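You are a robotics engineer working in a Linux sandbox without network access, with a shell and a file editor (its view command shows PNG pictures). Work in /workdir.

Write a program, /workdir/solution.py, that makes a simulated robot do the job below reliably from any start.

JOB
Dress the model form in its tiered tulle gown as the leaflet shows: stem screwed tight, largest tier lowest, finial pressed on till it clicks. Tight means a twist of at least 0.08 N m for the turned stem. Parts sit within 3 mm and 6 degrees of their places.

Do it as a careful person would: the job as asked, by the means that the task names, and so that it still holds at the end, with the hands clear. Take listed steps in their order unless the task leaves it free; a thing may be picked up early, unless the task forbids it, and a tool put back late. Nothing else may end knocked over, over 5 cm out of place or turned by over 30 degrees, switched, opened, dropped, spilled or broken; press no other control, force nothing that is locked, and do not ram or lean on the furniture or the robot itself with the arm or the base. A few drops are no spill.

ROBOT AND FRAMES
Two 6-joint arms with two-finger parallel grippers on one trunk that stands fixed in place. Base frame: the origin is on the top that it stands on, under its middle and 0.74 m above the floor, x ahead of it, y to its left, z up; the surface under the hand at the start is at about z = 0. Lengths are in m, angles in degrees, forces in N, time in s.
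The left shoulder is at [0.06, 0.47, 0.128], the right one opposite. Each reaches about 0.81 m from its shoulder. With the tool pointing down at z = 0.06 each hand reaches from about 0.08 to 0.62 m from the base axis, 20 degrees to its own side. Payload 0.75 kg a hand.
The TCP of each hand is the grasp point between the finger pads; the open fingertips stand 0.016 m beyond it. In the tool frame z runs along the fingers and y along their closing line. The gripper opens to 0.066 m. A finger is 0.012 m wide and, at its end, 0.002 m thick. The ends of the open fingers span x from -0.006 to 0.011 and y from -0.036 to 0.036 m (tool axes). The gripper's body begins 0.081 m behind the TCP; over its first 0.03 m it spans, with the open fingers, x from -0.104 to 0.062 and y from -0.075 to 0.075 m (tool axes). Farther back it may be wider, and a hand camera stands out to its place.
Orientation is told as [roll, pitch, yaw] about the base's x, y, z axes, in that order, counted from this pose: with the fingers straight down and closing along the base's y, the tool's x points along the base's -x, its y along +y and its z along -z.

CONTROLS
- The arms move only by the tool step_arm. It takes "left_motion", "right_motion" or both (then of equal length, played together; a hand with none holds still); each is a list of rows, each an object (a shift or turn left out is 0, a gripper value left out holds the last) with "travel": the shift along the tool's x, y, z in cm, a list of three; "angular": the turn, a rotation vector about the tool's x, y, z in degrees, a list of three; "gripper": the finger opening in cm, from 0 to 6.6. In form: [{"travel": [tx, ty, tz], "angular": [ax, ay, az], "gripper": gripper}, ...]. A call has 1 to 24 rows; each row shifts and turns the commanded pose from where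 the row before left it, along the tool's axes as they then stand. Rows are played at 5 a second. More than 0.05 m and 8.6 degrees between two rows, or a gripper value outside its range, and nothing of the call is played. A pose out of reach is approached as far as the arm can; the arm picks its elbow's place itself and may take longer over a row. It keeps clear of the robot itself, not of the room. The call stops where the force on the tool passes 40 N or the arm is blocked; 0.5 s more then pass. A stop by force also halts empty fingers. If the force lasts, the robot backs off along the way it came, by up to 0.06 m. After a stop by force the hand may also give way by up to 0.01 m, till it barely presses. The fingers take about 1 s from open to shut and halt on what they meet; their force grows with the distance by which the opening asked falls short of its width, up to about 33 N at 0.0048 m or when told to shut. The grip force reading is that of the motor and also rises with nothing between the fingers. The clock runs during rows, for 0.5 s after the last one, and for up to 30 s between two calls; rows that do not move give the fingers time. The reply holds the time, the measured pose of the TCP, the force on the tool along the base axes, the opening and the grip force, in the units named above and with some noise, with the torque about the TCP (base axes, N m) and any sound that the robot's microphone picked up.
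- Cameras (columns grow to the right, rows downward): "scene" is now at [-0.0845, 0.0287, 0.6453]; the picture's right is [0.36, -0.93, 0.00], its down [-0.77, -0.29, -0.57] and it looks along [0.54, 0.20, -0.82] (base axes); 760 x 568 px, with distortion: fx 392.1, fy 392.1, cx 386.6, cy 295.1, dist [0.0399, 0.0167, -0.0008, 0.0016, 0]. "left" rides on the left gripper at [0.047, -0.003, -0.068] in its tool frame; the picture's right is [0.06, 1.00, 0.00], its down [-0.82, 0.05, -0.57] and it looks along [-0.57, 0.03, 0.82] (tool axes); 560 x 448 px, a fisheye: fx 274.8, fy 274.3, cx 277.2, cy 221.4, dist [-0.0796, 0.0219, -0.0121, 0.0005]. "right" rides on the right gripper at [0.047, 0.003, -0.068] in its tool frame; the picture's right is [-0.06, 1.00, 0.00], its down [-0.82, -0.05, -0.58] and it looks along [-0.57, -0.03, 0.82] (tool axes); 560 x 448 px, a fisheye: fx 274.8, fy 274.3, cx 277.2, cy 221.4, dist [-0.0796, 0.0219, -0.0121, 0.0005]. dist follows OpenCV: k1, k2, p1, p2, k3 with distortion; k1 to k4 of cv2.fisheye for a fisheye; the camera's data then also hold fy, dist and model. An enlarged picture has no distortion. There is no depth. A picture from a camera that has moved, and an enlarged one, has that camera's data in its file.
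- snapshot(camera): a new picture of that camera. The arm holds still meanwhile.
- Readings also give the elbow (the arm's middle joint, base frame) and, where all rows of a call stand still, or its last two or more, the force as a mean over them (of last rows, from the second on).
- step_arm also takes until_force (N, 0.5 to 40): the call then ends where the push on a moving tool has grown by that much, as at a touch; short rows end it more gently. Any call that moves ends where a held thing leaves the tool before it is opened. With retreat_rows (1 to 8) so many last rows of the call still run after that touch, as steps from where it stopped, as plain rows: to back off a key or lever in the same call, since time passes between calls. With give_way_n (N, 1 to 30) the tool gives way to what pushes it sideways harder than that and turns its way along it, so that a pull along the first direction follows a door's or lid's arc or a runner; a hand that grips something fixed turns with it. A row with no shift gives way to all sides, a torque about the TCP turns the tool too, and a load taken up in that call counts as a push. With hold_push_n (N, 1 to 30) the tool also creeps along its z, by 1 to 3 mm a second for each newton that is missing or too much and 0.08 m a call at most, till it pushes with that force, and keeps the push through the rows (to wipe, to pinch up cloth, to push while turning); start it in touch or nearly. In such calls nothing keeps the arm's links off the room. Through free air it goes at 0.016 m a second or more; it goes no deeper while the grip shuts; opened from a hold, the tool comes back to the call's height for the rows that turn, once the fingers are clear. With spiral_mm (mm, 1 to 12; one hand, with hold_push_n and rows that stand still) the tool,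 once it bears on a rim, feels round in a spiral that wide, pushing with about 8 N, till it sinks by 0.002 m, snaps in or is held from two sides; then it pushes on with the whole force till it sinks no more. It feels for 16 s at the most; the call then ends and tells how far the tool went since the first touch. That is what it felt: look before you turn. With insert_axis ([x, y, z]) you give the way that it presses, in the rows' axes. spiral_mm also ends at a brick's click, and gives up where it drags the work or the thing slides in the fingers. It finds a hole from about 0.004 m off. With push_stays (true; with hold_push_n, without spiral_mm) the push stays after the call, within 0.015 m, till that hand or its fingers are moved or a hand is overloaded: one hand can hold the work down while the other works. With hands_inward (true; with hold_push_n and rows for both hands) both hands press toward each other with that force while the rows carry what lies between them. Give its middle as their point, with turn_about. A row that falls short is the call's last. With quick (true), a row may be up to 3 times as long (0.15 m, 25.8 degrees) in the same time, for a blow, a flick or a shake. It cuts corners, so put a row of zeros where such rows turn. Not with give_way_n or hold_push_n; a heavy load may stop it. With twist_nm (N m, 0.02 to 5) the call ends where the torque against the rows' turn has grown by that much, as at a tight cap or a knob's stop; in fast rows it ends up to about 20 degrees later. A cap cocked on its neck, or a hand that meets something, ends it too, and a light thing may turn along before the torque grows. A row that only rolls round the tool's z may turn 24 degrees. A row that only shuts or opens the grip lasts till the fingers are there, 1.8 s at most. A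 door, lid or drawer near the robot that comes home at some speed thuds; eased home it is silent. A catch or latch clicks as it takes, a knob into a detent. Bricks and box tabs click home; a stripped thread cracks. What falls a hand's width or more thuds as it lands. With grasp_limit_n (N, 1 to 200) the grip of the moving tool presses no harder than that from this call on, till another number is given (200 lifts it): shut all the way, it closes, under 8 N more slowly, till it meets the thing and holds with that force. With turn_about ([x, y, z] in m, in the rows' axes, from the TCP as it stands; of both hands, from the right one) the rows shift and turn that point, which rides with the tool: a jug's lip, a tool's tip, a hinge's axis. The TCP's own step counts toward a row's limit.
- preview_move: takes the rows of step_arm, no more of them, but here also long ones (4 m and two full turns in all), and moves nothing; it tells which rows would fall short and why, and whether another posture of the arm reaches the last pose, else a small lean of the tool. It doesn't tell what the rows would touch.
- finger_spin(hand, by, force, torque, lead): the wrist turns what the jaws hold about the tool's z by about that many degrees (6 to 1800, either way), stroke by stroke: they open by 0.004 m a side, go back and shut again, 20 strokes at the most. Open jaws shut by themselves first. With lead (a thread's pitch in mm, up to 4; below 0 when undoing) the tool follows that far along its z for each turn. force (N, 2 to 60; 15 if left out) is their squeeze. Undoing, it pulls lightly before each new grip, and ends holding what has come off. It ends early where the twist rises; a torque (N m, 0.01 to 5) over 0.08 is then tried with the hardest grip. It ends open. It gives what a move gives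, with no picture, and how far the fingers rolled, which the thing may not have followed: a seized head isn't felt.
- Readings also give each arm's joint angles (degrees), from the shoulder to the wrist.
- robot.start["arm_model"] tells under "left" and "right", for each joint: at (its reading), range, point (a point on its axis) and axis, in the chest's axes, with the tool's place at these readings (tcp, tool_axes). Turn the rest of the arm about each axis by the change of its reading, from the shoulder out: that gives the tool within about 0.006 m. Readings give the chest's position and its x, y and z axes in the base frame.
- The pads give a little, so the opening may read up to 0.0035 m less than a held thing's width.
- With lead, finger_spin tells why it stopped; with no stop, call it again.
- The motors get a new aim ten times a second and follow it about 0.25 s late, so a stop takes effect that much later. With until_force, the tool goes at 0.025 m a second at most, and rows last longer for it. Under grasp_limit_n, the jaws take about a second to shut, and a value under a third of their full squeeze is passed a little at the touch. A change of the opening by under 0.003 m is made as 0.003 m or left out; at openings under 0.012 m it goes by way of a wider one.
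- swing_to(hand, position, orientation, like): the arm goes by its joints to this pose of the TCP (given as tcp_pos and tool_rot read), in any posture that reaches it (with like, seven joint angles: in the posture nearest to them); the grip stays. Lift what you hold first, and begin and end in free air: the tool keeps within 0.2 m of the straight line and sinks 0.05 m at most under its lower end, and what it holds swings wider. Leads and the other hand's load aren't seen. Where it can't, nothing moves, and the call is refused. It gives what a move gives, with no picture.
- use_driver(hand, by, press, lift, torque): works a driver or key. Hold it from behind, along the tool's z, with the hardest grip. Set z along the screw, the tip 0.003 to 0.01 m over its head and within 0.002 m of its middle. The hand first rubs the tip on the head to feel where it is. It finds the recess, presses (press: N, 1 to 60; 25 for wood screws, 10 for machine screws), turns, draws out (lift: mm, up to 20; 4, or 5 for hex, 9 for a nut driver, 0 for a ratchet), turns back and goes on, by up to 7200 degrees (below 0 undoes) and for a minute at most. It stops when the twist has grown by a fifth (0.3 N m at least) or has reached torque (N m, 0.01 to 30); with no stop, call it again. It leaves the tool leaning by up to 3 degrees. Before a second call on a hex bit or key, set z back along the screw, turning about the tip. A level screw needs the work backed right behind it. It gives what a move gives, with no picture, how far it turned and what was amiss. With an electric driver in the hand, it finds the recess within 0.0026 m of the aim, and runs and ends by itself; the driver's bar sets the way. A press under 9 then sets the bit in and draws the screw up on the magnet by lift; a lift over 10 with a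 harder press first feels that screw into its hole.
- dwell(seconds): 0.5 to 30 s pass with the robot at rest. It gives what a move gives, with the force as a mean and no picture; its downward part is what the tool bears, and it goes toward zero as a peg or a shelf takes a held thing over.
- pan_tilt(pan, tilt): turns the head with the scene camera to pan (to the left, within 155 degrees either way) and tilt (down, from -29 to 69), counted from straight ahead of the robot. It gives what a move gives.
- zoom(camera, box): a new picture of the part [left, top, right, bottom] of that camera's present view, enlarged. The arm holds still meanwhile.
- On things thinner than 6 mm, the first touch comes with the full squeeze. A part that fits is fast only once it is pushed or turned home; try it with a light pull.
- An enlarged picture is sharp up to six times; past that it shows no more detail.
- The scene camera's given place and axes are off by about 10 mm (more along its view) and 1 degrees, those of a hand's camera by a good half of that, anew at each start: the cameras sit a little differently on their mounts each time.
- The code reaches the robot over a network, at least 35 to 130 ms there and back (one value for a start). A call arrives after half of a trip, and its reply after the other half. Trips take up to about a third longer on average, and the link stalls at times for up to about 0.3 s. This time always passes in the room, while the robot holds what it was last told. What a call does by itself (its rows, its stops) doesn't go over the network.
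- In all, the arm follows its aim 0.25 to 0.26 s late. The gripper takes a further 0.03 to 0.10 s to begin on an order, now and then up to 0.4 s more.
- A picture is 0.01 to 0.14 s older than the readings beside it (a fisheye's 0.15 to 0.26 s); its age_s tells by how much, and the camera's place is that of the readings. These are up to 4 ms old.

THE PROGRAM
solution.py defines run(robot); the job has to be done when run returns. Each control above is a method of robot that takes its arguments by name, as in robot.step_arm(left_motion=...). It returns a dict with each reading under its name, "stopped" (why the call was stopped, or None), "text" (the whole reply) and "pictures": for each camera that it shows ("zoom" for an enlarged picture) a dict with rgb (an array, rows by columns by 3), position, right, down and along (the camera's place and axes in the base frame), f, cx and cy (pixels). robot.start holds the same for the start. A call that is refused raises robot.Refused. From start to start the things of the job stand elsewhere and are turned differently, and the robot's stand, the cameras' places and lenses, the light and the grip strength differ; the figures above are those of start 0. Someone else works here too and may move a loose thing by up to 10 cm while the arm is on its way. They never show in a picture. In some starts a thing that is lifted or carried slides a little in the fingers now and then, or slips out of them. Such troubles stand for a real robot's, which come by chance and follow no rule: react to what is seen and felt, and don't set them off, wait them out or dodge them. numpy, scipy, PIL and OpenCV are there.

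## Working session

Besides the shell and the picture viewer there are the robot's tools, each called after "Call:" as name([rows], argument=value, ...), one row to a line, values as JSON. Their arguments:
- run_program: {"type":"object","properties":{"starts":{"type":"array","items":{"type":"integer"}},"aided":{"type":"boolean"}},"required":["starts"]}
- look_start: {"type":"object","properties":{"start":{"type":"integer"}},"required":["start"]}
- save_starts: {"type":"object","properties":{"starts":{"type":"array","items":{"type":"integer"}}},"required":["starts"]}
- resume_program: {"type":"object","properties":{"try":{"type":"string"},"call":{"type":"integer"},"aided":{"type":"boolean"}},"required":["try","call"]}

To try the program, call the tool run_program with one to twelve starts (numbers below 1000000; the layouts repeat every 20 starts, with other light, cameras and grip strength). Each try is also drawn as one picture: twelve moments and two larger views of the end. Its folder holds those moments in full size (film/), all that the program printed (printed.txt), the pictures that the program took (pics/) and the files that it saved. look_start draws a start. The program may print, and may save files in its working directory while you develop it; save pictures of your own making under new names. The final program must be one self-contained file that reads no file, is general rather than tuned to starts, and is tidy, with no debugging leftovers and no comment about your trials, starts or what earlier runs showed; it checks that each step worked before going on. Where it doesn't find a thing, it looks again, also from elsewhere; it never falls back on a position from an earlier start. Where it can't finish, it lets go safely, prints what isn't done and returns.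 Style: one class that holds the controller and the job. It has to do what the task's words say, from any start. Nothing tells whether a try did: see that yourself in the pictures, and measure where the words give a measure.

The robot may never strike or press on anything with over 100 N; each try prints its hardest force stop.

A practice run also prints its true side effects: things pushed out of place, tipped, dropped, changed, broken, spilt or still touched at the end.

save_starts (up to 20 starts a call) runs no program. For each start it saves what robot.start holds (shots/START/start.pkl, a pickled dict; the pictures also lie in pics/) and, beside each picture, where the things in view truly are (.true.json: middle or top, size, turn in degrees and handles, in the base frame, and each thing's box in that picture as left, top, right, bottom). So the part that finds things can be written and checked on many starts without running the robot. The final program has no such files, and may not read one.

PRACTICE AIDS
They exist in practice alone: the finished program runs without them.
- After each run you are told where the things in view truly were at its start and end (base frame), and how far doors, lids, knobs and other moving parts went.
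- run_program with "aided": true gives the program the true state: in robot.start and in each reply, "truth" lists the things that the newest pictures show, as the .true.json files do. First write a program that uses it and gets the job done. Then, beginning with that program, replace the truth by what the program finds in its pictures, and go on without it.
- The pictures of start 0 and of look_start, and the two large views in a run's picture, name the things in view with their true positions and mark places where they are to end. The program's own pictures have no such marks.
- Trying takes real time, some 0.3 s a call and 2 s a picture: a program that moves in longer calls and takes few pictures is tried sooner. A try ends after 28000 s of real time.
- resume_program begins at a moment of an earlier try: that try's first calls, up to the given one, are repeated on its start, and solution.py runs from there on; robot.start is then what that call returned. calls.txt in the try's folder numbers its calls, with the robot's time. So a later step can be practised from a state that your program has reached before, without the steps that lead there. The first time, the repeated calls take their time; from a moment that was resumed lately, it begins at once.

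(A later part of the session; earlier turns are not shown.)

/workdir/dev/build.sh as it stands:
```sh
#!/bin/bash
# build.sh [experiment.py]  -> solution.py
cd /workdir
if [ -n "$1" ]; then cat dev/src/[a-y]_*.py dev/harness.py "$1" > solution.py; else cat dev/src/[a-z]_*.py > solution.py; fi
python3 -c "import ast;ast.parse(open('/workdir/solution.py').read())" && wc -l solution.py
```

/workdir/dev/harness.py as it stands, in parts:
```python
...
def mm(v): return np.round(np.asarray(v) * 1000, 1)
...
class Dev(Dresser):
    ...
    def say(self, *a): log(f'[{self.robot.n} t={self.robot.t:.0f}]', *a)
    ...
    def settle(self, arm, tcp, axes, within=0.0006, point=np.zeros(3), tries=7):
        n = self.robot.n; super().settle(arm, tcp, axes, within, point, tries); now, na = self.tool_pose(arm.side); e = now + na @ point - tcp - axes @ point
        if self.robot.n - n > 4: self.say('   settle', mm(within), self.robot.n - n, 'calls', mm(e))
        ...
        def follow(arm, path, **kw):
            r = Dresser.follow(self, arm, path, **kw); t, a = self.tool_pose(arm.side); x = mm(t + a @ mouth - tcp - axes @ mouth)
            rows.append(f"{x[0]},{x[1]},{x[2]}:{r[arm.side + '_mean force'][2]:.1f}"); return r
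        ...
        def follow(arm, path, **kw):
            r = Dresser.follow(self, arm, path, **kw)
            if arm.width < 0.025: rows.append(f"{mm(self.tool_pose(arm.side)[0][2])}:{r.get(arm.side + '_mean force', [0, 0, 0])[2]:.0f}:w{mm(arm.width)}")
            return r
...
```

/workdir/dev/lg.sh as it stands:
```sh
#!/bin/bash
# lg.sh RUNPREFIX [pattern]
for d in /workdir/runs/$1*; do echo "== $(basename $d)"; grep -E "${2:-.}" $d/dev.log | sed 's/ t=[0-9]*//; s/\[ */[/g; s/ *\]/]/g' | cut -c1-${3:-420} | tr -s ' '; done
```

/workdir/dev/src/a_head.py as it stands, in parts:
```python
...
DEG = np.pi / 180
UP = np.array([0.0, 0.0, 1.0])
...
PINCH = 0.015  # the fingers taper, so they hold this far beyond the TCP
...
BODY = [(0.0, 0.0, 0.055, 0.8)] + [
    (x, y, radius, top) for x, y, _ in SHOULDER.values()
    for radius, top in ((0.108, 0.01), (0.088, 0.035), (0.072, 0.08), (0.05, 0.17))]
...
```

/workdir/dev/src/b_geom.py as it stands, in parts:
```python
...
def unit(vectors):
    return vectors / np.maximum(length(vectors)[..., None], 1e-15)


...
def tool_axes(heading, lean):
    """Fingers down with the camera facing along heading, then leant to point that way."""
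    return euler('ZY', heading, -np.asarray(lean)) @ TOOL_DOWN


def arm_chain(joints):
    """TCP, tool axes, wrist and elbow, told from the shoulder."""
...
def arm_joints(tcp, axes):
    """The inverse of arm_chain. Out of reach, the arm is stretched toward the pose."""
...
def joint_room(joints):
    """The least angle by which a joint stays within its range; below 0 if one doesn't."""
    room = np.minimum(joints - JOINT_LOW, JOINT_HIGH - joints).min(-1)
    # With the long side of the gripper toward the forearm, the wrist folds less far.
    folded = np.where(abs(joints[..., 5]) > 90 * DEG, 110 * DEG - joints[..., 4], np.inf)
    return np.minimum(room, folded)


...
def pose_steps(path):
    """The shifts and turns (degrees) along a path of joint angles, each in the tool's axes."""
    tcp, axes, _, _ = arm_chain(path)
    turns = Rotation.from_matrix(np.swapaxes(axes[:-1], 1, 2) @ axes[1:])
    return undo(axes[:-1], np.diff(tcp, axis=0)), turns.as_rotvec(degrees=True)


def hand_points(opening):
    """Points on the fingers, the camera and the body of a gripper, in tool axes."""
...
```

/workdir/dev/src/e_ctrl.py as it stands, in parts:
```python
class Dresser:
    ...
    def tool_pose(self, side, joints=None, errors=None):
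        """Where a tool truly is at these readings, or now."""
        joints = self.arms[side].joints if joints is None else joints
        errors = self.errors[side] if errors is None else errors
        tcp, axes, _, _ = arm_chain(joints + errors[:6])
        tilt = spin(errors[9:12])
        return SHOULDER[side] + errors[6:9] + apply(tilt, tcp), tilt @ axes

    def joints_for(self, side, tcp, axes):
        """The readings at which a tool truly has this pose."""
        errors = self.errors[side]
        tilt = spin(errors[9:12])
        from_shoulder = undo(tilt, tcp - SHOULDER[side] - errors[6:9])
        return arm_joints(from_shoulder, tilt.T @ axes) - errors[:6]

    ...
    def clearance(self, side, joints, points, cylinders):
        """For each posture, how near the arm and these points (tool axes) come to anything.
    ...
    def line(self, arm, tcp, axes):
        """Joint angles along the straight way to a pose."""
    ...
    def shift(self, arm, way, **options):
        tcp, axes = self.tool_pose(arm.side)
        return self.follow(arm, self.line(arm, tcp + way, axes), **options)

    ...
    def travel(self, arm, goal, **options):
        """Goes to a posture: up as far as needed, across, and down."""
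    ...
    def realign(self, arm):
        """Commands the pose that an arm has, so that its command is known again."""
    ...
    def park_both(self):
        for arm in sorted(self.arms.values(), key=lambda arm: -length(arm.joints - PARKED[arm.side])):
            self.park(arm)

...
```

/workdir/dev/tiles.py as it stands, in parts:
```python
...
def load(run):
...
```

Call:
run_program(starts=[40,44,53], aided=true)

```text
start 40: the program ran to its end; ended at 726 s after 582 calls; force stops 0; side effects: none; picture: runs/029_start40/film.png
truly, at the start (base frame, m): model form foot middle [0.288, 0.11, 0.017], turned -93.0 degrees; hoop cage middle [0.185, -0.145, 0.038], turned 103.0 degrees; largest tulle tier middle [0.391, 0.477, 0.056], turned -140.0 degrees; large tulle tier middle [0.442, 0.234, 0.046], turned 90.0 degrees; medium tulle tier middle [0.421, -0.079, 0.04], turned -79.0 degrees; small tulle tier middle [0.444, 0.072, 0.033], turned 84.0 degrees; satin sash middle [0.279, 0.29, 0.014], turned 141.0 degrees; model bodice middle [0.134, 0.168, 0.04], turned 169.0 degrees; neck ruff middle [0.18, 0.36, 0.006], turned 26.0 degrees; pearl choker middle [0.125, 0.066, 0.004], turned -38.0 degrees; turned stem middle [0.263, 0.007, 0.014], turned 19.0 degrees; neck finial middle [0.199, 0.258, 0.01], turned -110.0 degrees; double bearing middle [0.295, -0.25, 0.015], turned -90.0 degrees; half bearing middle [0.22, -0.25, 0.008], turned -90.0 degrees; double bearing middle [0.295, -0.306, 0.015], turned -90.0 degrees; chalk cartridge middle [0.395, 0.635, 0.022], turned 90.0 degrees
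truly, at the end (base frame, m): model form foot middle [0.287, 0.111, 0.017], turned -121.0 degrees; hoop cage middle [0.287, 0.111, 0.058], turned 125.0 degrees; largest tulle tier middle [0.288, 0.11, 0.062], turned 159.0 degrees; large tulle tier middle [0.288, 0.11, 0.094], turned 50.0 degrees; medium tulle tier middle [0.288, 0.109, 0.123], turned -79.0 degrees; small tulle tier middle [0.288, 0.11, 0.152], turned 115.0 degrees; satin sash middle [0.288, 0.109, 0.186], turned 92.0 degrees; model bodice middle [0.288, 0.11, 0.228], turned -160.0 degrees; neck ruff middle [0.288, 0.108, 0.246], turned 7.0 degrees; pearl choker middle [0.054, 0.124, 0.004], turned -40.0 degrees; turned stem middle [0.287, 0.111, 0.046], turned -108.0 degrees; neck finial middle [0.288, 0.109, 0.273], turned 76.0 degrees; rubber buffer middle [0.295, -0.418, 0.007], turned -90.0 degrees; feed block middle [0.445, -0.5, 0.027], turned -90.0 degrees; half bearing middle [0.22, -0.418, 0.008], turned -90.0 degrees; rubber buffer middle [0.295, -0.362, 0.007], turned -90.0 degrees
Setback: the pearl choker is not where it was
Setback: the left arm stopped: stopped in row 8 (left hand): the held thing left the tool; the commanded pose is now the measured one
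Setback: the finial is not where it was
The form is dressed.

start 44: the program ran to its end; ended at 951 s after 746 calls; force stops 15, the hardest at 50 N; side effects: none; picture: runs/029_start44/film.png
truly, at the start (base frame, m): model form foot middle [0.317, 0.054, 0.017], turned -115.0 degrees; hoop cage middle [0.153, 0.089, 0.038], turned -87.0 degrees; largest tulle tier middle [0.436, 0.455, 0.056], turned 88.0 degrees; large tulle tier middle [0.396, 0.231, 0.046], turned 84.0 degrees; medium tulle tier middle [0.316, -0.138, 0.04], turned 108.0 degrees; small tulle tier middle [0.456, 0.08, 0.033], turned 88.0 degrees; satin sash middle [0.208, 0.202, 0.014], turned 132.0 degrees; model bodice middle [0.271, 0.381, 0.04], turned 176.0 degrees; neck ruff middle [0.092, 0.283, 0.006], turned 114.0 degrees; pearl choker middle [0.271, 0.284, 0.004], turned -110.0 degrees; turned stem middle [0.189, 0.314, 0.014], turned -19.0 degrees; neck finial middle [0.285, 0.467, 0.01], turned 63.0 degrees; feed block middle [0.445, -0.5, 0.027], turned -90.0 degrees; rubber buffer middle [0.295, -0.418, 0.007], turned -90.0 degrees; thumb nut middle [0.445, -0.595, 0.008], turned 90.0 degrees; fluter yoke middle [0.39, -0.325, 0.014], turned -90.0 degrees
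truly, at the end (base frame, m): model form foot middle [0.333, 0.043, 0.017], turned -168.0 degrees; hoop cage middle [0.334, 0.043, 0.058], turned -67.0 degrees; largest tulle tier middle [0.334, 0.043, 0.062], turned 28.0 degrees; large tulle tier middle [0.334, 0.042, 0.094], turned 62.0 degrees; medium tulle tier middle [0.335, 0.042, 0.123], turned 109.0 degrees; small tulle tier middle [0.335, 0.042, 0.152], turned 109.0 degrees; satin sash middle [0.335, 0.042, 0.186], turned 131.0 degrees; model bodice middle [0.336, 0.042, 0.228], turned 136.0 degrees; neck ruff middle [0.335, 0.041, 0.246], turned -146.0 degrees; pearl choker middle [0.271, 0.284, 0.004], turned -110.0 degrees; turned stem middle [0.333, 0.043, 0.046], turned -82.0 degrees; neck finial middle [0.285, 0.467, 0.01], turned 63.0 degrees; rubber buffer middle [0.295, -0.418, 0.007], turned -90.0 degrees; half bearing middle [0.22, -0.418, 0.008], turned -90.0 degrees; feed block middle [0.445, -0.5, 0.027], turned -90.0 degrees; rubber buffer middle [0.295, -0.362, 0.007], turned -90.0 degrees
eft arm stopped: stopped in row 2 (left hand): the force on the tool passed its limit at 50 N (the readings are from after the stop); the commanded pose is now the measured one
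Setback: the left arm stopped: stopped in row 2 (left hand): the force on the tool passed its limit at 41 N (the readings are from after the stop); the commanded pose is now the measured one
Setback: the left arm stopped: stopped in row 2 (left hand): the force on the tool passed its limit at 46 N (the readings are from after the stop); the commanded pose is now the measured one
Setback: the left arm stopped: stopped in row 2 (left hand): the force on the tool passed its limit at 44 N (the readings are from after the stop); the commanded pose is now the measured one
Setback: the left arm stopped: stopped in row 2 (left hand): the force on the tool passed its limit at 48 N (the readings are from after the stop); the commanded pose is now the measured one
Setback: the left arm stopped: stopped in row 2 (left hand): the force on the tool passed its limit at 40 N (the readings are from after the stop); the commanded pose is now the measured one
Setback: the left arm stopped: stopped in row 1 (left hand): the force on the tool passed its limit at 40 N (the readings are from after the stop); the commanded pose is now the measured one
Setback: the left arm stopped: stopped in row 2 (left hand): the force on the tool passed its limit at 47 N (the readings are from after the stop); the commanded pose is now the measured one
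Setback: the left arm stopped: stopped in row 2 (left hand): the force on the tool passed its limit at 43 N (the readings are from after the stop); the commanded pose is now the measured one
Setback: the left arm stopped: stopped in row 2 (left hand): the force on the tool passed its limit at 49 N (the readings are from after the stop); the commanded pose is now the measured one
Setback: the left arm stopped: stopped in row 2 (left hand): the force on the tool passed its limit at 42 N (the readings are from after the stop); the commanded pose is now the measured one
Setback: the left arm stopped: stopped in row 2 (left hand): the force on the tool passed its limit at 47 N (the readings are from after the stop); the commanded pose is now the measured one
Setback: the left arm stopped: stopped in row 2 (left hand): the force on the tool passed its limit at 42 N (the readings are from after the stop); the commanded pose is now the measured one
Not done: pearl choker, finial

start 53: the program ran to its end; ended at 753 s after 564 calls; force stops 0; side effects: none; picture: runs/029_start53/film.png
truly, at the start (base frame, m): model form foot middle [0.304, 0.102, 0.017], turned -88.0 degrees; hoop cage middle [0.274, -0.087, 0.038], turned 13.0 degrees; largest tulle tier middle [0.405, 0.482, 0.056], turned 25.0 degrees; large tulle tier middle [0.408, 0.273, 0.046], turned 97.0 degrees; medium tulle tier middle [0.475, -0.148, 0.04], turned -145.0 degrees; small tulle tier middle [0.457, 0.044, 0.033], turned 95.0 degrees; satin sash middle [0.123, 0.279, 0.014], turned 22.0 degrees; model bodice middle [0.192, 0.371, 0.04], turned 173.0 degrees; neck ruff middle [0.197, 0.518, 0.006], turned 173.0 degrees; pearl choker middle [0.252, 0.207, 0.004],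 turned 36.0 degrees; turned stem middle [0.114, 0.192, 0.014], turned 127.0 degrees; neck finial middle [0.264, 0.353, 0.01], turned 8.0 degrees; feed block middle [0.445, -0.5, 0.027], turned -90.0 degrees; rubber buffer middle [0.295, -0.418, 0.007], turned -90.0 degrees; thumb nut middle [0.445, -0.595, 0.008], turned 90.0 degrees; fluter yoke middle [0.39, -0.325, 0.014], turned -90.0 degrees
truly, at the end (base frame, m): model form foot middle [0.316, 0.095, 0.017], turned -156.0 degrees; hoop cage middle [0.316, 0.095, 0.058], turned 28.0 degrees; largest tulle tier middle [0.316, 0.096, 0.062], turned -24.0 degrees; large tulle tier middle [0.316, 0.096, 0.094], turned 78.0 degrees; medium tulle tier middle [0.317, 0.096, 0.123], turned -113.0 degrees; small tulle tier middle [0.317, 0.096, 0.152], turned 84.0 degrees; satin sash middle [0.317, 0.096, 0.186], turned 2.0 degrees; model bodice middle [0.318, 0.096, 0.228], turned 163.0 degrees; neck ruff middle [0.197, 0.518, 0.006], turned 173.0 degrees; pearl choker middle [0.252, 0.207, 0.004], turned 36.0 degrees; neck finial middle [0.264, 0.353, 0.01], turned 8.0 degrees; rubber buffer middle [0.295, -0.418, 0.007], turned -90.0 degrees; feed block middle [0.445, -0.5, 0.027], turned -90.0 degrees; half bearing middle [0.22, -0.418, 0.008], turned -90.0 degrees; rubber buffer middle [0.295, -0.362, 0.007], turned -90.0 degrees; half bearing middle [0.22, -0.362, 0.008], turned -90.0 degrees
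Setback: the left wrist stopped: stopped in row 3 (left hand): the held thing left the tool; the commanded pose is now the measured one
Setback: the left arm stopped: stopped in row 15 (left hand): the arm was blocked (arm near the robot's body); the commanded pose is now the measured one
Setback: the left arm stopped: out of reach
Setback: the left arm stopped: out of reach
Setback: the left arm stopped: out of reach
Setback: the left arm stopped: out of reach
Setback: the left arm stopped: out of reach
Setback: the left arm stopped: out of reach
Setback: the left arm stopped: out of reach
Setback: the left arm stopped: out of reach
Setback: the left arm stopped: out of reach
Setback: the left arm stopped: out of reach
Setback: the left arm stopped: out of reach
Setback: the left arm stopped: out of reach
Setback: the left arm stopped: out of reach
Setback: the left arm stopped: out of reach
Not done: neck ruff, pearl choker, finial
```

```bash
cd /workdir; dev/lg.sh 029 'SCREW|PRESS|PRINT|MOVE|DONE|CHECK|NOTE|END' 330 | grep -v "passed its limit" | grep -v "out of reach" | grep -v CHECKPOINT
```

```text
== 029_start40
[72] MOVE stem left from [270. 2. 14.] to [260. 435. 14.] lean -1.0 -0.0
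[91] MOVE stem left from [260. 435. 14.] to [170. -15. 26.] lean 52.0 -38.0
[107] MOVE stem left from [170. -16. 26.] FORM [298. 105. 46.] lean -0.0 -0.0
[203] SCREW -140:0.00 -95:-0.01 -51:0.05 -7:0.02 37:0.02 81:0.03 125:0.07 140:0.03 -140:-0.05 -96:0.04 -52:0.00 -8:0.02 36:0.06 80:0.06 124:0.02 140:0.02 -140:0.02 -96:0.02 -52:0.05 -8:-0.02 36:0.04 80:0.05 124:0.02 140:0.04 -140:-0.04 -96:0.06 -52:0.04 -8:0.00 36:0.03 80:0.01 124:0.12 140:0.15 -140:0.00 -125:0.21 -110:0.14
[204] DONE stem [295.3 105.2 46.4] [0.287, 0.111, 0.046]
[208] MOVE cage left from [190. -150. 60.] FORM [295. 105. 80.] lean 30.0 30.0
[238] DONE cage [296.1 104.3 80.1] [0.287, 0.111, 0.058]
[242] MOVE largest left from [404. 471. 98.] FORM [296. 105. 104.] lean 10.0 10.0
[265] DONE largest [296.1 104.1 104.] [0.287, 0.11, 0.062]
[269] MOVE large left from [452. 226. 78.] FORM [296. 104. 126.] lean 20.0 20.0
[292] DONE large [296.1 104. 126.1] [0.288, 0.11, 0.094]
[296] MOVE medium left from [427. -86. 65.] FORM [296. 104. 148.] lean 30.0 30.0
[327] DONE medium [296.2 103.8 148.2] [0.288, 0.109, 0.123]
[331] MOVE small left from [452. 65. 51.] FORM [296. 104. 170.] lean 10.0 10.0
[359] DONE small [296.6 103.6 169.8] [0.288, 0.11, 0.152]
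[363] MOVE sash left from [289. 284. 14.] FORM [297. 104. 186.] lean 10.0 10.0
[389] DONE sash [296.4 103.4 186.] [0.288, 0.109, 0.186]
[393] MOVE bodice left from [143. 162. 66.] FORM [296. 104. 254.] lean 10.0 10.0
[416] DONE bodice [297. 103.2 254.] [0.288, 0.11, 0.228]
[420] MOVE ruff left from [191. 356. 7.] FORM [297. 103. 248.] lean 10.0 10.0
[447] DONE ruff [296.7 102.6 247.7] [0.288, 0.108, 0.246]
[451] MOVE choker left from [133. 62. 4.] FORM [297. 102. 255.] lean 10.0 10.0
[454] PRINT Setback: the pearl choker is not where it was
[464] DONE choker [296.1 103.5 255.7] [0.054, 0.124, 0.004]
[467] MOVE finial left from [209. 253. 10.] to [350. 330. 10.] lean 18.0 20.0
[481] MOVE finial left from [353. 332. 10.] FORM [296. 103. 273.] lean -38.0 52.0
 [489] step_arm NOTE heard: thud | stopped in row 8 (left hand): the held thing left the tool; the commanded pose is now the measured one
[489] PRINT Setback: the left arm stopped: stopped in row 8 (left hand): the held thing left the tool; the commanded pose is now the measured one
[509] MOVE finial left from [268. 493. 10.] to [335. 330. 10.] lean 2.0 10.0
[511] PRINT Setback: the finial is not where it was
[532] MOVE finial left from [266. 491. 13.] FORM [296. 103. 273.] lean 10.0 10.0
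 [574] step_arm NOTE heard: snap
[577] PRESS 294.0:2:w12.9 293.7:5:w12.9 293.8:9:w12.9 293.6:11:w12.9 293.5:11:w12.9 293.5:10:w12.9 293.2:13:w12.9 292.1:14:w12.9 290.4:15:w12.9 290.3:5:w12.9
[578] DONE finial [296.6 102.7 273.5] [0.288, 0.109, 0.273]
[582] PRINT The form is dressed.
[582] END cpu 44
== 029_start44
[82] MOVE stem left from [192. 314. 14.] to [230. -60. 26.] lean -38.0 52.0
[98] MOVE stem left from [230. -60. 26.] FORM [321. 54. 46.] lean -0.0 -0.0
 [194] step_arm NOTE stopped in row 3 (left hand): the held thing left the tool; the commanded pose is now the measured one
[194] SCREW -140:-0.03 -95:0.05 -51:0.03 -7:0.00 37:0.02 81:0.01 125:0.03 140:0.03 -140:-0.04 -95:0.04 -51:0.04 -7:0.06 37:0.01 81:0.04 125:0.03 140:0.01 -140:0.01 -96:0.05 -52:0.05 -8:0.01 36:0.01 80:0.03 124:0.05 140:0.04 -140:-0.01 -96:0.00 -52:0.04 -8:0.04 36:0.02 80:-0.01 124:0.07 140:0.15 -140:0.00 -125:0.16 -110:0.01 -95:
[194] PRINT Setback: the left wrist stopped: stopped in row 3 (left hand): the held thing left the tool; the commanded pose is now the measured one
[238] SCREW -140:0.01 -95:0.15 -80:0.23 -65:0.19
[239] DONE stem [336.4 42.7 46.4] [0.333, 0.043, 0.046]
[243] MOVE small left from [459. 79. 51.] to [185. 330. 51.] lean 10.0 10.0
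[261] MOVE cage left from [156. 88. 60.] FORM [336. 43. 80.] lean 10.0 10.0
[283] DONE cage [336.2 42.4 79.9] [0.333, 0.044, 0.058]
[288] MOVE largest left from [440. 454. 98.] FORM [336. 42. 104.] lean 10.0 10.0
[311] DONE largest [336.5 42. 104.] [0.333, 0.043, 0.062]
[316] MOVE large left from [400. 230. 78.] FORM [336. 42. 126.] lean 10.0 10.0
[340] DONE large [337.1 41.4 126.] [0.334, 0.042, 0.094]
[345] MOVE medium right from [319. -139. 65.] FORM [337. 41. 148.] lean 30.0 30.0
[374] DONE medium [336.9 41.8 148.2] [0.335, 0.043, 0.123]
[379] MOVE small left from [184. 329. 51.] FORM [337. 42. 170.] lean 10.0 10.0
[402] DONE small [337.4 41.2 170.] [0.334, 0.042, 0.152]
[407] MOVE sash left from [212. 202. 14.] FORM [337. 41. 186.] lean 10.0 10.0
[433] DONE sash [337.9 40.9 186.] [0.335, 0.042, 0.186]
[438] MOVE bodice left from [274. 379. 66.] FORM [338. 41. 254.] lean 20.0 20.0
[478] DONE bodice [337.7 40.7 254.] [0.336, 0.042, 0.228]
[483] MOVE ruff left from [95. 283. 7.] FORM [338. 41. 248.] lean 20.0 20.0
[511] DONE ruff [337.4 41. 247.8] [0.335, 0.041, 0.246]
[515] MOVE choker left from [275. 284. 4.] FORM [337. 41. 255.] lean 20.0 20.0
[531] MOVE choker left from [275. 283. 4.] FORM [337. 40. 255.] lean 20.0 20.0
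[545] MOVE choker left from [274. 283. 4.] FORM [337. 40. 255.] lean 20.0 20.0
[561] MOVE choker left from [274. 283. 4.] FORM [337. 40. 255.] lean 20.0 20.0
[577] MOVE choker left from [275. 283. 4.] FORM [337. 40. 255.] lean 20.0 20.0
[594] MOVE choker left from [275. 283. 4.] FORM [336. 40. 255.] lean 20.0 20.0
[608] MOVE choker left from [275. 283. 4.] FORM [336. 40. 255.] lean 20.0 20.0
[622] MOVE choker left from [275. 283. 4.] FORM [336. 40. 255.] lean 20.0 20.0
[640] MOVE choker left from [275. 283. 4.] FORM [336. 40. 255.] lean 20.0 20.0
[657] MOVE choker left from [275. 283. 4.] FORM [336. 40. 255.] lean 20.0 20.0
[672] MOVE choker left from [275. 283. 4.] FORM [336. 40. 255.] lean 20.0 20.0
[689] MOVE choker left from [275. 283. 4.] FORM [336. 40. 255.] lean 20.0 20.0
[703] MOVE choker left from [275. 283. 4.] FORM [335. 40. 255.] lean 20.0 20.0
[718] MOVE choker left from [275. 283. 4.] FORM [335. 40. 255.] lean 20.0 20.0
[734] MOVE choker left from [275. 283. 4.] FORM [335. 40. 255.] lean 20.0 20.0
[746] PRINT Not done: pearl choker, finial
[746] END cpu 48
== 029_start53
[81] MOVE stem left from [115. 189. 14.] to [155. 180. 26.] lean -38.0 52.0
[96] MOVE stem left from [156. 180. 26.] FORM [306. 98. 46.] lean -0.0 -0.0
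 [189] step_arm NOTE stopped in row 3 (left hand): the held thing left the tool; the commanded pose is now the measured one
[189] SCREW -140:-0.01 -96:0.04 -52:0.02 -8:0.02 36:0.03 80:0.03 124:0.02 140:0.03 -140:-0.01 -96:0.04 -52:-0.02 -8:0.04 36:0.03 80:0.04 124:0.04 140:0.00 -140:-0.01 -96:0.05 -52:0.01 -8:0.02 36:0.03 80:0.06 124:0.02 140:0.06 -140:0.04 -96:-0.02 -52:-0.01 -8:0.07 36:-0.01 80:0.05 124:0.00 140:0.01 -140:-0.01 -96:0.20 -81:0.13 -6
[189] PRINT Setback: the left wrist stopped: stopped in row 3 (left hand): the held thing left the tool; the commanded pose is now the measured one
[235] SCREW -140:-0.03 -96:0.11 -52:0.16 -37:0.17 -22:0.18
[236] DONE stem [317.5 90.9 46.2] [0.316, 0.095, 0.046]
[241] MOVE cage left from [274. -92. 60.] FORM [317. 91. 80.] lean 20.0 20.0
[267] DONE cage [318.4 90.1 79.8] [0.316, 0.095, 0.058]
[271] MOVE largest left from [410. 478. 98.] FORM [318. 91. 104.] lean 10.0 10.0
[297] DONE largest [317.8 91. 104.1] [0.316, 0.095, 0.062]
[302] MOVE large left from [411. 268. 78.] FORM [318. 91. 126.] lean 10.0 10.0
[330] DONE large [317.8 91.2 125.9] [0.316, 0.095, 0.094]
[334] MOVE medium right from [474. -154. 65.] FORM [318. 91. 148.] lean 30.0 30.0
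[359] DONE medium [317.2 90.1 148.1] [0.317, 0.096, 0.123]
[363] MOVE small right from [458. 38. 51.] FORM [318. 91. 170.] lean 30.0 30.0
[400] DONE small [317.4 91.8 169.9] [0.317, 0.097, 0.152]
[405] MOVE sash left from [125. 276. 14.] FORM [318. 92. 186.] lean -0.0 -0.0
[436] DONE sash [317.6 92.5 185.9] [0.317, 0.096, 0.186]
[440] MOVE bodice left from [194. 366. 66.] FORM [318. 92. 254.] lean 10.0 10.0
[464] DONE bodice [317.8 92.2 253.9] [0.318, 0.096, 0.228]
[468] MOVE ruff left from [200. 515. 7.] FORM [318. 92. 248.] lean 10.0 10.0
[469] PRINT Setback: the left arm stopped: stopped in row 15 (left hand): the arm was blocked (arm near the robot's body); the commanded pose is now the measured one
[480] MOVE ruff left from [200. 515. 7.] FORM [318. 92. 248.] lean 10.0 10.0
[493] MOVE ruff left from [200. 515. 7.] FORM [318. 92. 248.] lean 10.0 10.0
[506] MOVE ruff left from [201. 515. 7.] FORM [317. 91. 248.] lean 10.0 10.0
[519] MOVE ruff left from [201. 515. 7.] FORM [317. 91. 248.] lean 10.0 10.0
[533] MOVE ruff left from [201. 515. 7.] FORM [317. 91. 248.] lean 10.0 10.0
[542] MOVE ruff left from [201. 514. 7.] FORM [317. 91. 248.] lean 10.0 10.0
[555] MOVE ruff left from [201. 514. 7.] FORM [316. 91. 248.] lean 10.0 10.0
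[564] PRINT Not done: neck ruff, pearl choker, finial
[564] END cpu 39
```

View /workdir/runs/029_start40/film.png

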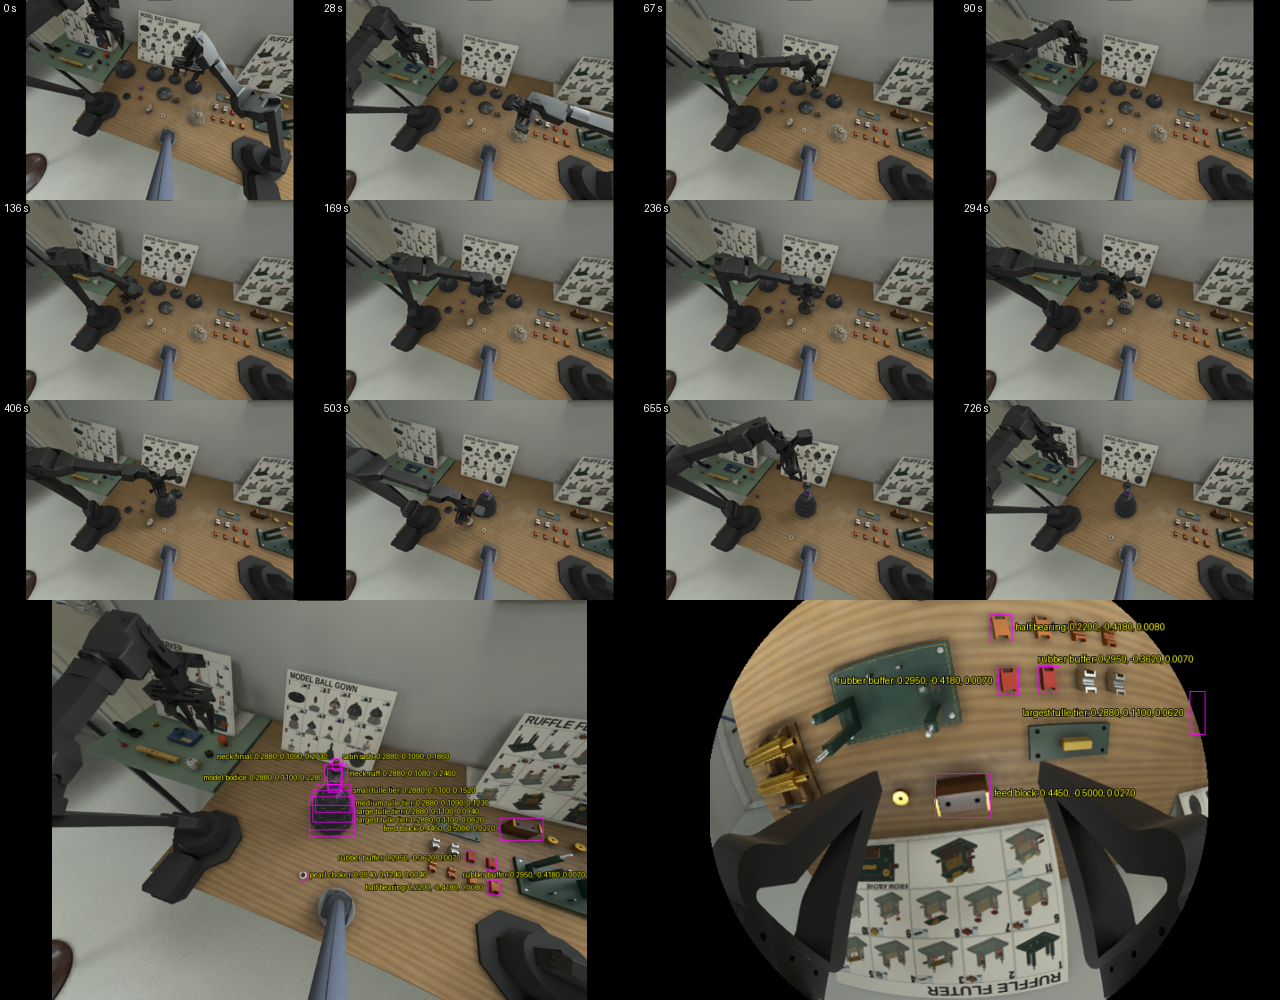

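```bash
cd /workdir; awk -F'[][ ]+' '($2>=515 && $2<=548)||($3>=515&&$3<=548&&$2=="")' runs/029_start44/dev.log | cut -c1-260; sed -n '515,524p' runs/029_start44/calls.txt | cut -c1-400; echo; awk -F'[][ ]+' '($2>=468 && $2<=484)' runs/029_start53/dev.log | cut -c1-420;  echo; awk -F'[][ ]+' '($2>=451 && $2<=466)||($2>=481&&$2<=532)' runs/029_start40/dev.log | cut -c1-220
```

```text
[515 t=679] MOVE choker left from [275. 284.   4.] FORM [337.  41. 255.] lean 20.0 20.0
[517 t=682]   fit left choker r15 pw 0.60 at [274.9 282.7   2.8] mv [ 0.3 -1.  -1.2] tilt 0.8 dt 0.8
   [523] step_arm NOTE stopped in row 2 (left hand): the force on the tool passed its limit at 46 N (the readings are from after the stop); the commanded pose is now the measured one
[523 t=689] PRINT Setback: the left arm stopped: stopped in row 2 (left hand): the force on the tool passed its limit at 46 N (the readings are from after the stop); the commanded pose is now the measured one
[528 t=697] CHECKPOINT choker
[529 t=697]   fit scene ruff r8 pw 0.54 at [329.7  40.  254.3] mv [-7.6 -0.6  6.6] tilt 2.8 dt 2.8
[531 t=697]   fit scene finial r4 pw 0.73 at [287.9 466.1  10.5] mv [-0.3 -0.4  0.5] tilt 89.6 dt 0.2
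[531 t=697] MOVE choker left from [275. 283.   4.] FORM [337.  40. 255.] lean 20.0 20.0
[533 t=701]   fit left choker r15 pw 0.58 at [274.5 283.3   3.2] mv [-0.1 -0.2 -0.7] tilt 1.0 dt 1.0
   [538] step_arm NOTE stopped in row 2 (left hand): the force on the tool passed its limit at 47 N (the readings are from after the stop); the commanded pose is now the measured one
[538 t=706] PRINT Setback: the left arm stopped: stopped in row 2 (left hand): the force on the tool passed its limit at 47 N (the readings are from after the stop); the commanded pose is now the measured one
[543 t=714] CHECKPOINT choker
[544 t=714]   fit scene ruff r8 pw 0.51 at [329.6  39.9 254.3] mv [-7.5 -0.5  6.5] tilt 2.8 dt 2.8
[545 t=714] MOVE choker left from [274. 283.   4.] FORM [337.  40. 255.] lean 20.0 20.0
[547 t=718]   fit left choker r15 pw 0.58 at [274.5 282.6   3. ] mv [-0.  -0.7 -0.9] tilt 0.8 dt 0.8
515 679.1 s zoom
516 682.3 s step_arm
517 682.5 s zoom
518 683.7 s step_arm
519 684.8 s step_arm
520 685.8 s step_arm
521 686.9 s step_arm
522 687.9 s step_arm
523 689.1 s step_arm
524 690.2 s dwell

[468 t=571] MOVE ruff left from [200. 515.   7.] FORM [318.  92. 248.] lean 10.0 10.0
   [469] step_arm NOTE left hand out of reach, approached as far as the arm can: row 14 (row 14: the arm would meet the robot's body; short by 0.004 m and 0.0 degrees) | stopped in row 15 (left hand): the arm was blocked (arm near the robot's body); the commanded pose is now the measured one
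[469 t=575] PRINT Setback: the left arm stopped: stopped in row 15 (left hand): the arm was blocked (arm near the robot's body); the commanded pose is now the measured one
   [473] step_arm NOTE left hand out of reach, approached as far as the arm can: row 11 (row 11: joint 4 at its end (1 is at the shoulder); short by 0.006 m and 5.0 degrees)
[473 t=585] PRINT Setback: the left arm stopped: out of reach
[478 t=595] CHECKPOINT ruff
[479 t=595]   fit scene bodice r8 pw 0.52 at [315.4  90.8 255.9] mv [-2.4 -1.   2.2] tilt 1.5 dt 1.5
[480 t=595] MOVE ruff left from [200. 515.   7.] FORM [318.  92. 248.] lean 10.0 10.0
   [481] step_arm NOTE left hand out of reach, approached as far as the arm can: row 14 (row 14: the arm would meet the robot's body; short by 0.016 m and 0.0 degrees)
[481 t=599] PRINT Setback: the left arm stopped: out of reach

[451 t=567] MOVE choker left from [133.  62.   4.] FORM [297. 102. 255.] lean 10.0 10.0
[454 t=575]   fit left choker r15 pw 0.00 at [142.4  48.8   4.8] mv [  9.4 -12.8   0.8] tilt 0.0 dt 0.0
[454 t=575] PRINT Setback: the pearl choker is not where it was
[460 t=588]   fit left choker r20 pw 0.42 at [295.7 104.1 256.5] mv [-0.9  1.6  1.2] tilt 1.8 dt 1.8
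[461 t=589] CHECKPOINT choker
[463 t=592]   fit scene ruff r8 pw 0.51 at [291.  101.1 253.5] mv [-5.7 -1.5  5.8] tilt 2.4 dt 2.4
[464 t=592] DONE choker [296.1 103.5 255.7] [0.054, 0.124, 0.004]
[465 t=594] CHECKPOINT finial
[466 t=594]   fit scene choker r8 pw 0.49 at [297.7 103.  253.5] mv [ 1.6 -0.5 -2.2] tilt 3.2 dt 3.2
[481 t=612]   fit left finial r15 pw 0.73 at [353.3 331.6  10.2] mv [ 2.   1.3 -0.1] tilt 90.1 dt 0.6
[481 t=612] MOVE finial left from [353. 332.  10.] FORM [296. 103. 273.] lean -38.0 52.0
[483 t=616]   fit left finial r15 pw 0.51 at [353.1 331.6   8.7] mv [-0.2  0.  -1.5] tilt 90.3 dt 0.3
[488 t=621]   fit left finial r8 pw 0.53 at [351.8 331.4  35.2] mv [-0.6 -0.5  0.5] tilt 89.8 dt 0.4
[488 t=621] picked load [ 0.7 -0.4 12.6] F [-0.69  0.64 -2.17] w 18.8 ff 19.8
   [489] step_arm NOTE heard: thud | stopped in row 8 (left hand): the held thing left the tool; the commanded pose is now the measured one
[489 t=623] PRINT Setback: the left arm stopped: stopped in row 8 (left hand): the held thing left the tool; the commanded pose is now the measured one
[496 t=633]   fit left finial r20 pw 0.32 at [299.6 101.1 250.9] mv [  3.3  -1.8 -22.1] tilt 8.8 dt 8.8
[498 t=635]   fit left finial r20 pw 0.32 at [299.4 102.9 249.8] mv [  3.1   0.1 -23.2] tilt 6.3 dt 6.3
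[499 t=636] CHECKPOINT finial
[501 t=640]   fit scene choker r8 pw 0.50 at [297.7 103.  253.5] mv [ 1.4  0.1 -1.9] tilt 3.2 dt 3.2
[508 t=640]   guesses finial 90 [(77, [268.0, 494.0, 10.0]), (61, [268.0, 494.0, 10.0])]
[508 t=640]   guesses finial 0 [(57, [266.0, 491.0, 13.0])]
[509 t=640]   fit scene finial r4 pw 0.46 at [267.2 492.5  10.9] mv [-0.8 -1.1  1.1] tilt 97.4 dt 0.8
[509 t=640] MOVE finial left from [268. 493.  10.] to [335. 330.  10.] lean 2.0 10.0
[511 t=646]   fit left finial r15 pw 0.21 at [270.5 500.2   0.6] mv [ 2.7  6.9 -9.2] tilt 102.3 dt 7.5
[511 t=646] PRINT Setback: the finial is not where it was
[517 t=655]   fit left finial r20 pw 0.31 at [297.5 105.1 256.1] mv [  1.2   2.3 -16.9] tilt 5.2 dt 5.2
[519 t=657]   fit left finial r20 pw 0.35 at [297.5 104.4 255. ] mv [  1.2   1.6 -18. ] tilt 7.5 dt 7.5
[520 t=658] CHECKPOINT finial
[522 t=662]   fit scene choker r8 pw 0.45 at [296.5 102.6 254.9] mv [ 0.2 -0.2 -0.5] tilt 3.3 dt 3.3
[531 t=666]   guesses finial 90 [(6, [265.0, 493.0, -0.0]), (4, [272.0, 491.0, 10.0])]
[531 t=666]   guesses finial 0 [(11, [267.0, 491.0, 13.0])]
[532 t=666]   fit left finial r4 pw 0.62 at [265.9 491.2  15.2] mv [-0.6  0.3  2.1] tilt 0.5 dt 0.6
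[532 t=666] MOVE finial left from [266. 491.  13.] FORM [296. 103. 273.] lean 10.0 10.0
```

```bash
cd /workdir; grep -h CHECKPOINT runs/029_start44/dev.log runs/029_start53/dev.log | head -40 | tr '\n' ' '; cat > dev/x12.py <<'E'
@guard
def run(robot):
    D = Dev(robot, '/workdir/runs/029_start44/states/512.pkl'); arm = D.arms['left']
    D.park_both()
    spot = np.array([0.24, 0.34, 0.0])
    head = np.arctan2(spot[1] - 0.47, spot[0] - 0.06)
    for lean, opening in ((0, .041), (20, .041), (-20, .041), (45, .038), (-35, .038), (0, 0.02)):
        axes = tool_axes(head, lean * DEG)
        tcp = spot + 0.012 * UP - PINCH * axes[:, 2]
        try:
            D.travel(arm, D.joints_for('left', tcp + 0.03 * UP, axes), grip=opening); D.settle(arm, tcp, axes, 0.001, PINCH * UP); sag = arm.sag.copy(); rows = []
            for k in range(22):
                now, na = D.tool_pose('left'); h = (now + na @ (PINCH * UP))[2]
                r = D.follow(arm, D.line(arm, spot + (h - 0.001) * UP - PINCH * axes[:, 2], axes), rest=2)
                now, na = D.tool_pose('left'); rows.append(f"{mm((now + na @ (PINCH * UP))[2])}:{r['left_mean force'][2]:.1f}")
                if r['left_mean force'][2] > 14: break
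            D.say('TOUCH lean', lean, ' '.join(rows)); arm.sag = sag; D.shift(arm, 0.03 * UP, rest=1)
        except Setback as e: D.say(lean, e); D.realign(arm)
    # self-collision samples
    D.travel(arm, D.joints_for('left', np.array([0.26, 0.40, 0.16]), tool_axes(head, 0)), grip=0.042)
    rng = np.random.default_rng(0); out = []
    t0, a0, _, _ = arm_chain(arm.aim)
    while len(out) < 500:
        r, th, z = rng.uniform(0.11, 0.24), rng.uniform(-100, 45) * DEG, rng.choice([0.012, 0.03, 0.06, 0.1, 0.15])
        axes = tool_axes(th + rng.uniform(-165, 165) * DEG, rng.uniform(-38, 52) * DEG)
        tcp = np.array([r * np.cos(th), r * np.sin(th), z - 0.128]) - PINCH * axes[:, 2]
        q = arm_joints(tcp, axes)
        if joint_room(q) < 1 * DEG: continue
        room = D.clearance('left', (q - D.errors['left'][:6])[None], hand_points(0.042), BODY)[0]
        if not 0 < room < 0.06: continue
        mid = arm_joints(tcp + 0.04 * UP + 0.04 * unit(tcp * [1, 1, 0]), axes)
        path = np.vstack([np.linspace(arm.aim, mid, 4), q])
        rows = [{'travel': (100 * s).tolist(), 'angular': t.tolist()} for s, t in zip(*pose_steps(path))]
        try: txt = robot.preview_move(left_motion=rows)
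        except robot.Refused as e: D.say('refused', e); out.append((q, None)); continue
        if len(out) < 2: D.say({k: v for k, v in txt.items() if k != 'truth'})
        out.append((q, txt['text']))
    pickle.dump(out, open('prev.pkl', 'wb'))
E
grep -c . /dev/null; ls runs/029_start44/states | tr '\n' ' '; dev/build.sh dev/x12.py
```

```text
[1 t=1] CHECKPOINT foot [79 t=109] CHECKPOINT stem [121 t=163] CHECKPOINT screw [200 t=275] CHECKPOINT stem [215 t=285] CHECKPOINT stem [221 t=291] CHECKPOINT screw [240 t=317] CHECKPOINT cage [284 t=379] CHECKPOINT largest [312 t=416] CHECKPOINT large [341 t=454] CHECKPOINT medium [375 t=497] CHECKPOINT small [403 t=534] CHECKPOINT sash [434 t=574] CHECKPOINT bodice [479 t=629] CHECKPOINT ruff [512 t=674] CHECKPOINT choker [528 t=697] CHECKPOINT choker [543 t=714] CHECKPOINT choker [558 t=732] CHECKPOINT choker [574 t=751] CHECKPOINT choker [591 t=770] CHECKPOINT choker [605 t=787] CHECKPOINT choker [619 t=803] CHECKPOINT choker [637 t=824] CHECKPOINT choker [654 t=843] CHECKPOINT choker [669 t=860] CHECKPOINT choker [686 t=880] CHECKPOINT choker [700 t=897] CHECKPOINT choker [715 t=915] CHECKPOINT choker [731 t=933] CHECKPOINT choker [1 t=1] CHECKPOINT foot [78 t=105] CHECKPOINT stem [121 t=156] CHECKPOINT screw [195 t=253] CHECKPOINT stem [210 t=262] CHECKPOINT stem [216 t=266] CHECKPOINT screw [237 t=293] CHECKPOINT cage [268 t=333] CHECKPOINT largest [298 t=368] CHECKPOINT large [331 t=405] CHECKPOINT medium [360 t=442] CHECKPOINT small 0
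1.pkl 121.pkl 200.pkl 215.pkl 221.pkl 240.pkl 284.pkl 312.pkl 341.pkl 375.pkl 403.pkl 434.pkl 479.pkl 512.pkl 528.pkl 543.pkl 558.pkl 574.pkl 591.pkl 605.pkl 619.pkl 637.pkl 654.pkl 669.pkl 686.pkl 700.pkl 715.pkl 731.pkl 79.pkl 1702 solution.py
```

Call:
resume_program(try="029_start44", call=512)

```text
start 44: the program ran to its end; ended at 866 s after 583 calls; force stops 0; side effects: none; picture: runs/030_start44/film.png
truly, at the start (base frame, m): model form foot middle [0.317, 0.054, 0.017], turned -115.0 degrees; hoop cage middle [0.153, 0.089, 0.038], turned -87.0 degrees; largest tulle tier middle [0.436, 0.455, 0.056], turned 88.0 degrees; large tulle tier middle [0.396, 0.231, 0.046], turned 84.0 degrees; medium tulle tier middle [0.316, -0.138, 0.04], turned 108.0 degrees; small tulle tier middle [0.456, 0.08, 0.033], turned 88.0 degrees; satin sash middle [0.208, 0.202, 0.014], turned 132.0 degrees; model bodice middle [0.271, 0.381, 0.04], turned 176.0 degrees; neck ruff middle [0.092, 0.283, 0.006], turned 114.0 degrees; pearl choker middle [0.271, 0.284, 0.004], turned -110.0 degrees; turned stem middle [0.189, 0.314, 0.014], turned -19.0 degrees; neck finial middle [0.285, 0.467, 0.01], turned 63.0 degrees; feed block middle [0.445, -0.5, 0.027], turned -90.0 degrees; rubber buffer middle [0.295, -0.418, 0.007], turned -90.0 degrees; thumb nut middle [0.445, -0.595, 0.008], turned 90.0 degrees; fluter yoke middle [0.39, -0.325, 0.014], turned -90.0 degrees
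truly, at the end (base frame, m): model form foot middle [0.333, 0.043, 0.017], turned -168.0 degrees; hoop cage middle [0.334, 0.043, 0.058], turned -67.0 degrees; largest tulle tier middle [0.334, 0.043, 0.062], turned 28.0 degrees; large tulle tier middle [0.334, 0.042, 0.094], turned 62.0 degrees; medium tulle tier middle [0.335, 0.042, 0.123], turned 109.0 degrees; small tulle tier middle [0.335, 0.042, 0.152], turned 109.0 degrees; satin sash middle [0.335, 0.042, 0.186], turned 131.0 degrees; model bodice middle [0.336, 0.042, 0.228], turned 136.0 degrees; neck ruff middle [0.335, 0.041, 0.246], turned -146.0 degrees; pearl choker middle [0.271, 0.284, 0.004], turned -110.0 degrees; turned stem middle [0.333, 0.043, 0.046], turned -82.0 degrees; neck finial middle [0.285, 0.467, 0.01], turned 63.0 degrees; rubber buffer middle [0.295, -0.418, 0.007], turned -90.0 degrees; half bearing middle [0.22, -0.418, 0.008], turned -90.0 degrees; feed block middle [0.445, -0.5, 0.027], turned -90.0 degrees; rubber buffer middle [0.295, -0.362, 0.007], turned -90.0 degrees
```

```bash
cd /workdir; cut -c1-1500 runs/030_start44/dev.log | head -20; cd dev; python3 - <<'E'
import pickle,collections,re
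P=pickle.load(open('/workdir/runs/030_start44/prev.pkl','rb'))
print(collections.Counter(re.sub(r'[\d.]+','#',str(t))[:160] for q,t in P).most_common(12))
E
```

```text
[526 t=696] TOUCH lean 0 10.7:1.9 8.8:1.7 8.1:1.9 6.8:1.9 5.2:1.2 3.6:0.2 3.0:1.3 1.6:1.9 1.5:11.9 1.5:13.7 1.5:19.7
[538 t=712] TOUCH lean 20 12.0:1.7 10.1:1.9 9.5:2.0 8.4:1.4 8.0:1.8 6.8:1.5 5.4:2.2 4.9:12.5 4.6:26.6
[553 t=732] TOUCH lean -20 9.5:-0.7 8.7:0.3 7.8:1.3 7.3:0.4 6.5:0.9 4.8:1.1 4.6:0.9 3.7:1.4 2.4:2.4 2.4:7.8 2.3:11.6 2.3:14.2
   [555] step_arm NOTE left hand out of reach, approached as far as the arm can: row 24 (row 24: the arm would meet the robot's body; short by 0.019 m and 0.0 degrees)
[555 t=738] 45 the left arm stopped: out of reach
[565 t=753]    settle 1.0 7 calls [ 1.2 -0.7  0.7]
[577 t=768] TOUCH lean -35 11.5:1.2 9.4:0.8 8.0:1.1 7.5:1.4 7.1:1.5 6.0:1.6 4.8:1.6 4.3:0.9 3.1:3.4 3.1:8.2 3.0:11.0 3.0:15.7
[593 t=789] TOUCH lean 0 10.0:0.1 9.9:1.6 8.7:1.6 7.7:1.9 7.5:1.7 5.8:1.3 4.6:1.3 4.2:1.7 2.9:1.5 2.0:1.8 1.6:8.7 1.5:19.0
[595 t=792] {'stopped': None, 'text': 'every row is in reach', 'every row is in reach': '', 'pictures': {}}
[595 t=792] {'stopped': None, 'text': 'every row is in reach', 'every row is in reach': '', 'pictures': {}}
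[('every row is in reach', 463), ("left hand would fall short: row # (row #: the arm would meet the robot's body; short by # m and # degrees; no clear posture reaches the last pose from here; it ", 19), ("left hand would fall short: row # (row #: the arm would meet the robot's body; short by # m and # degrees; no clear posture reaches the last pose from here)", 18)]
```

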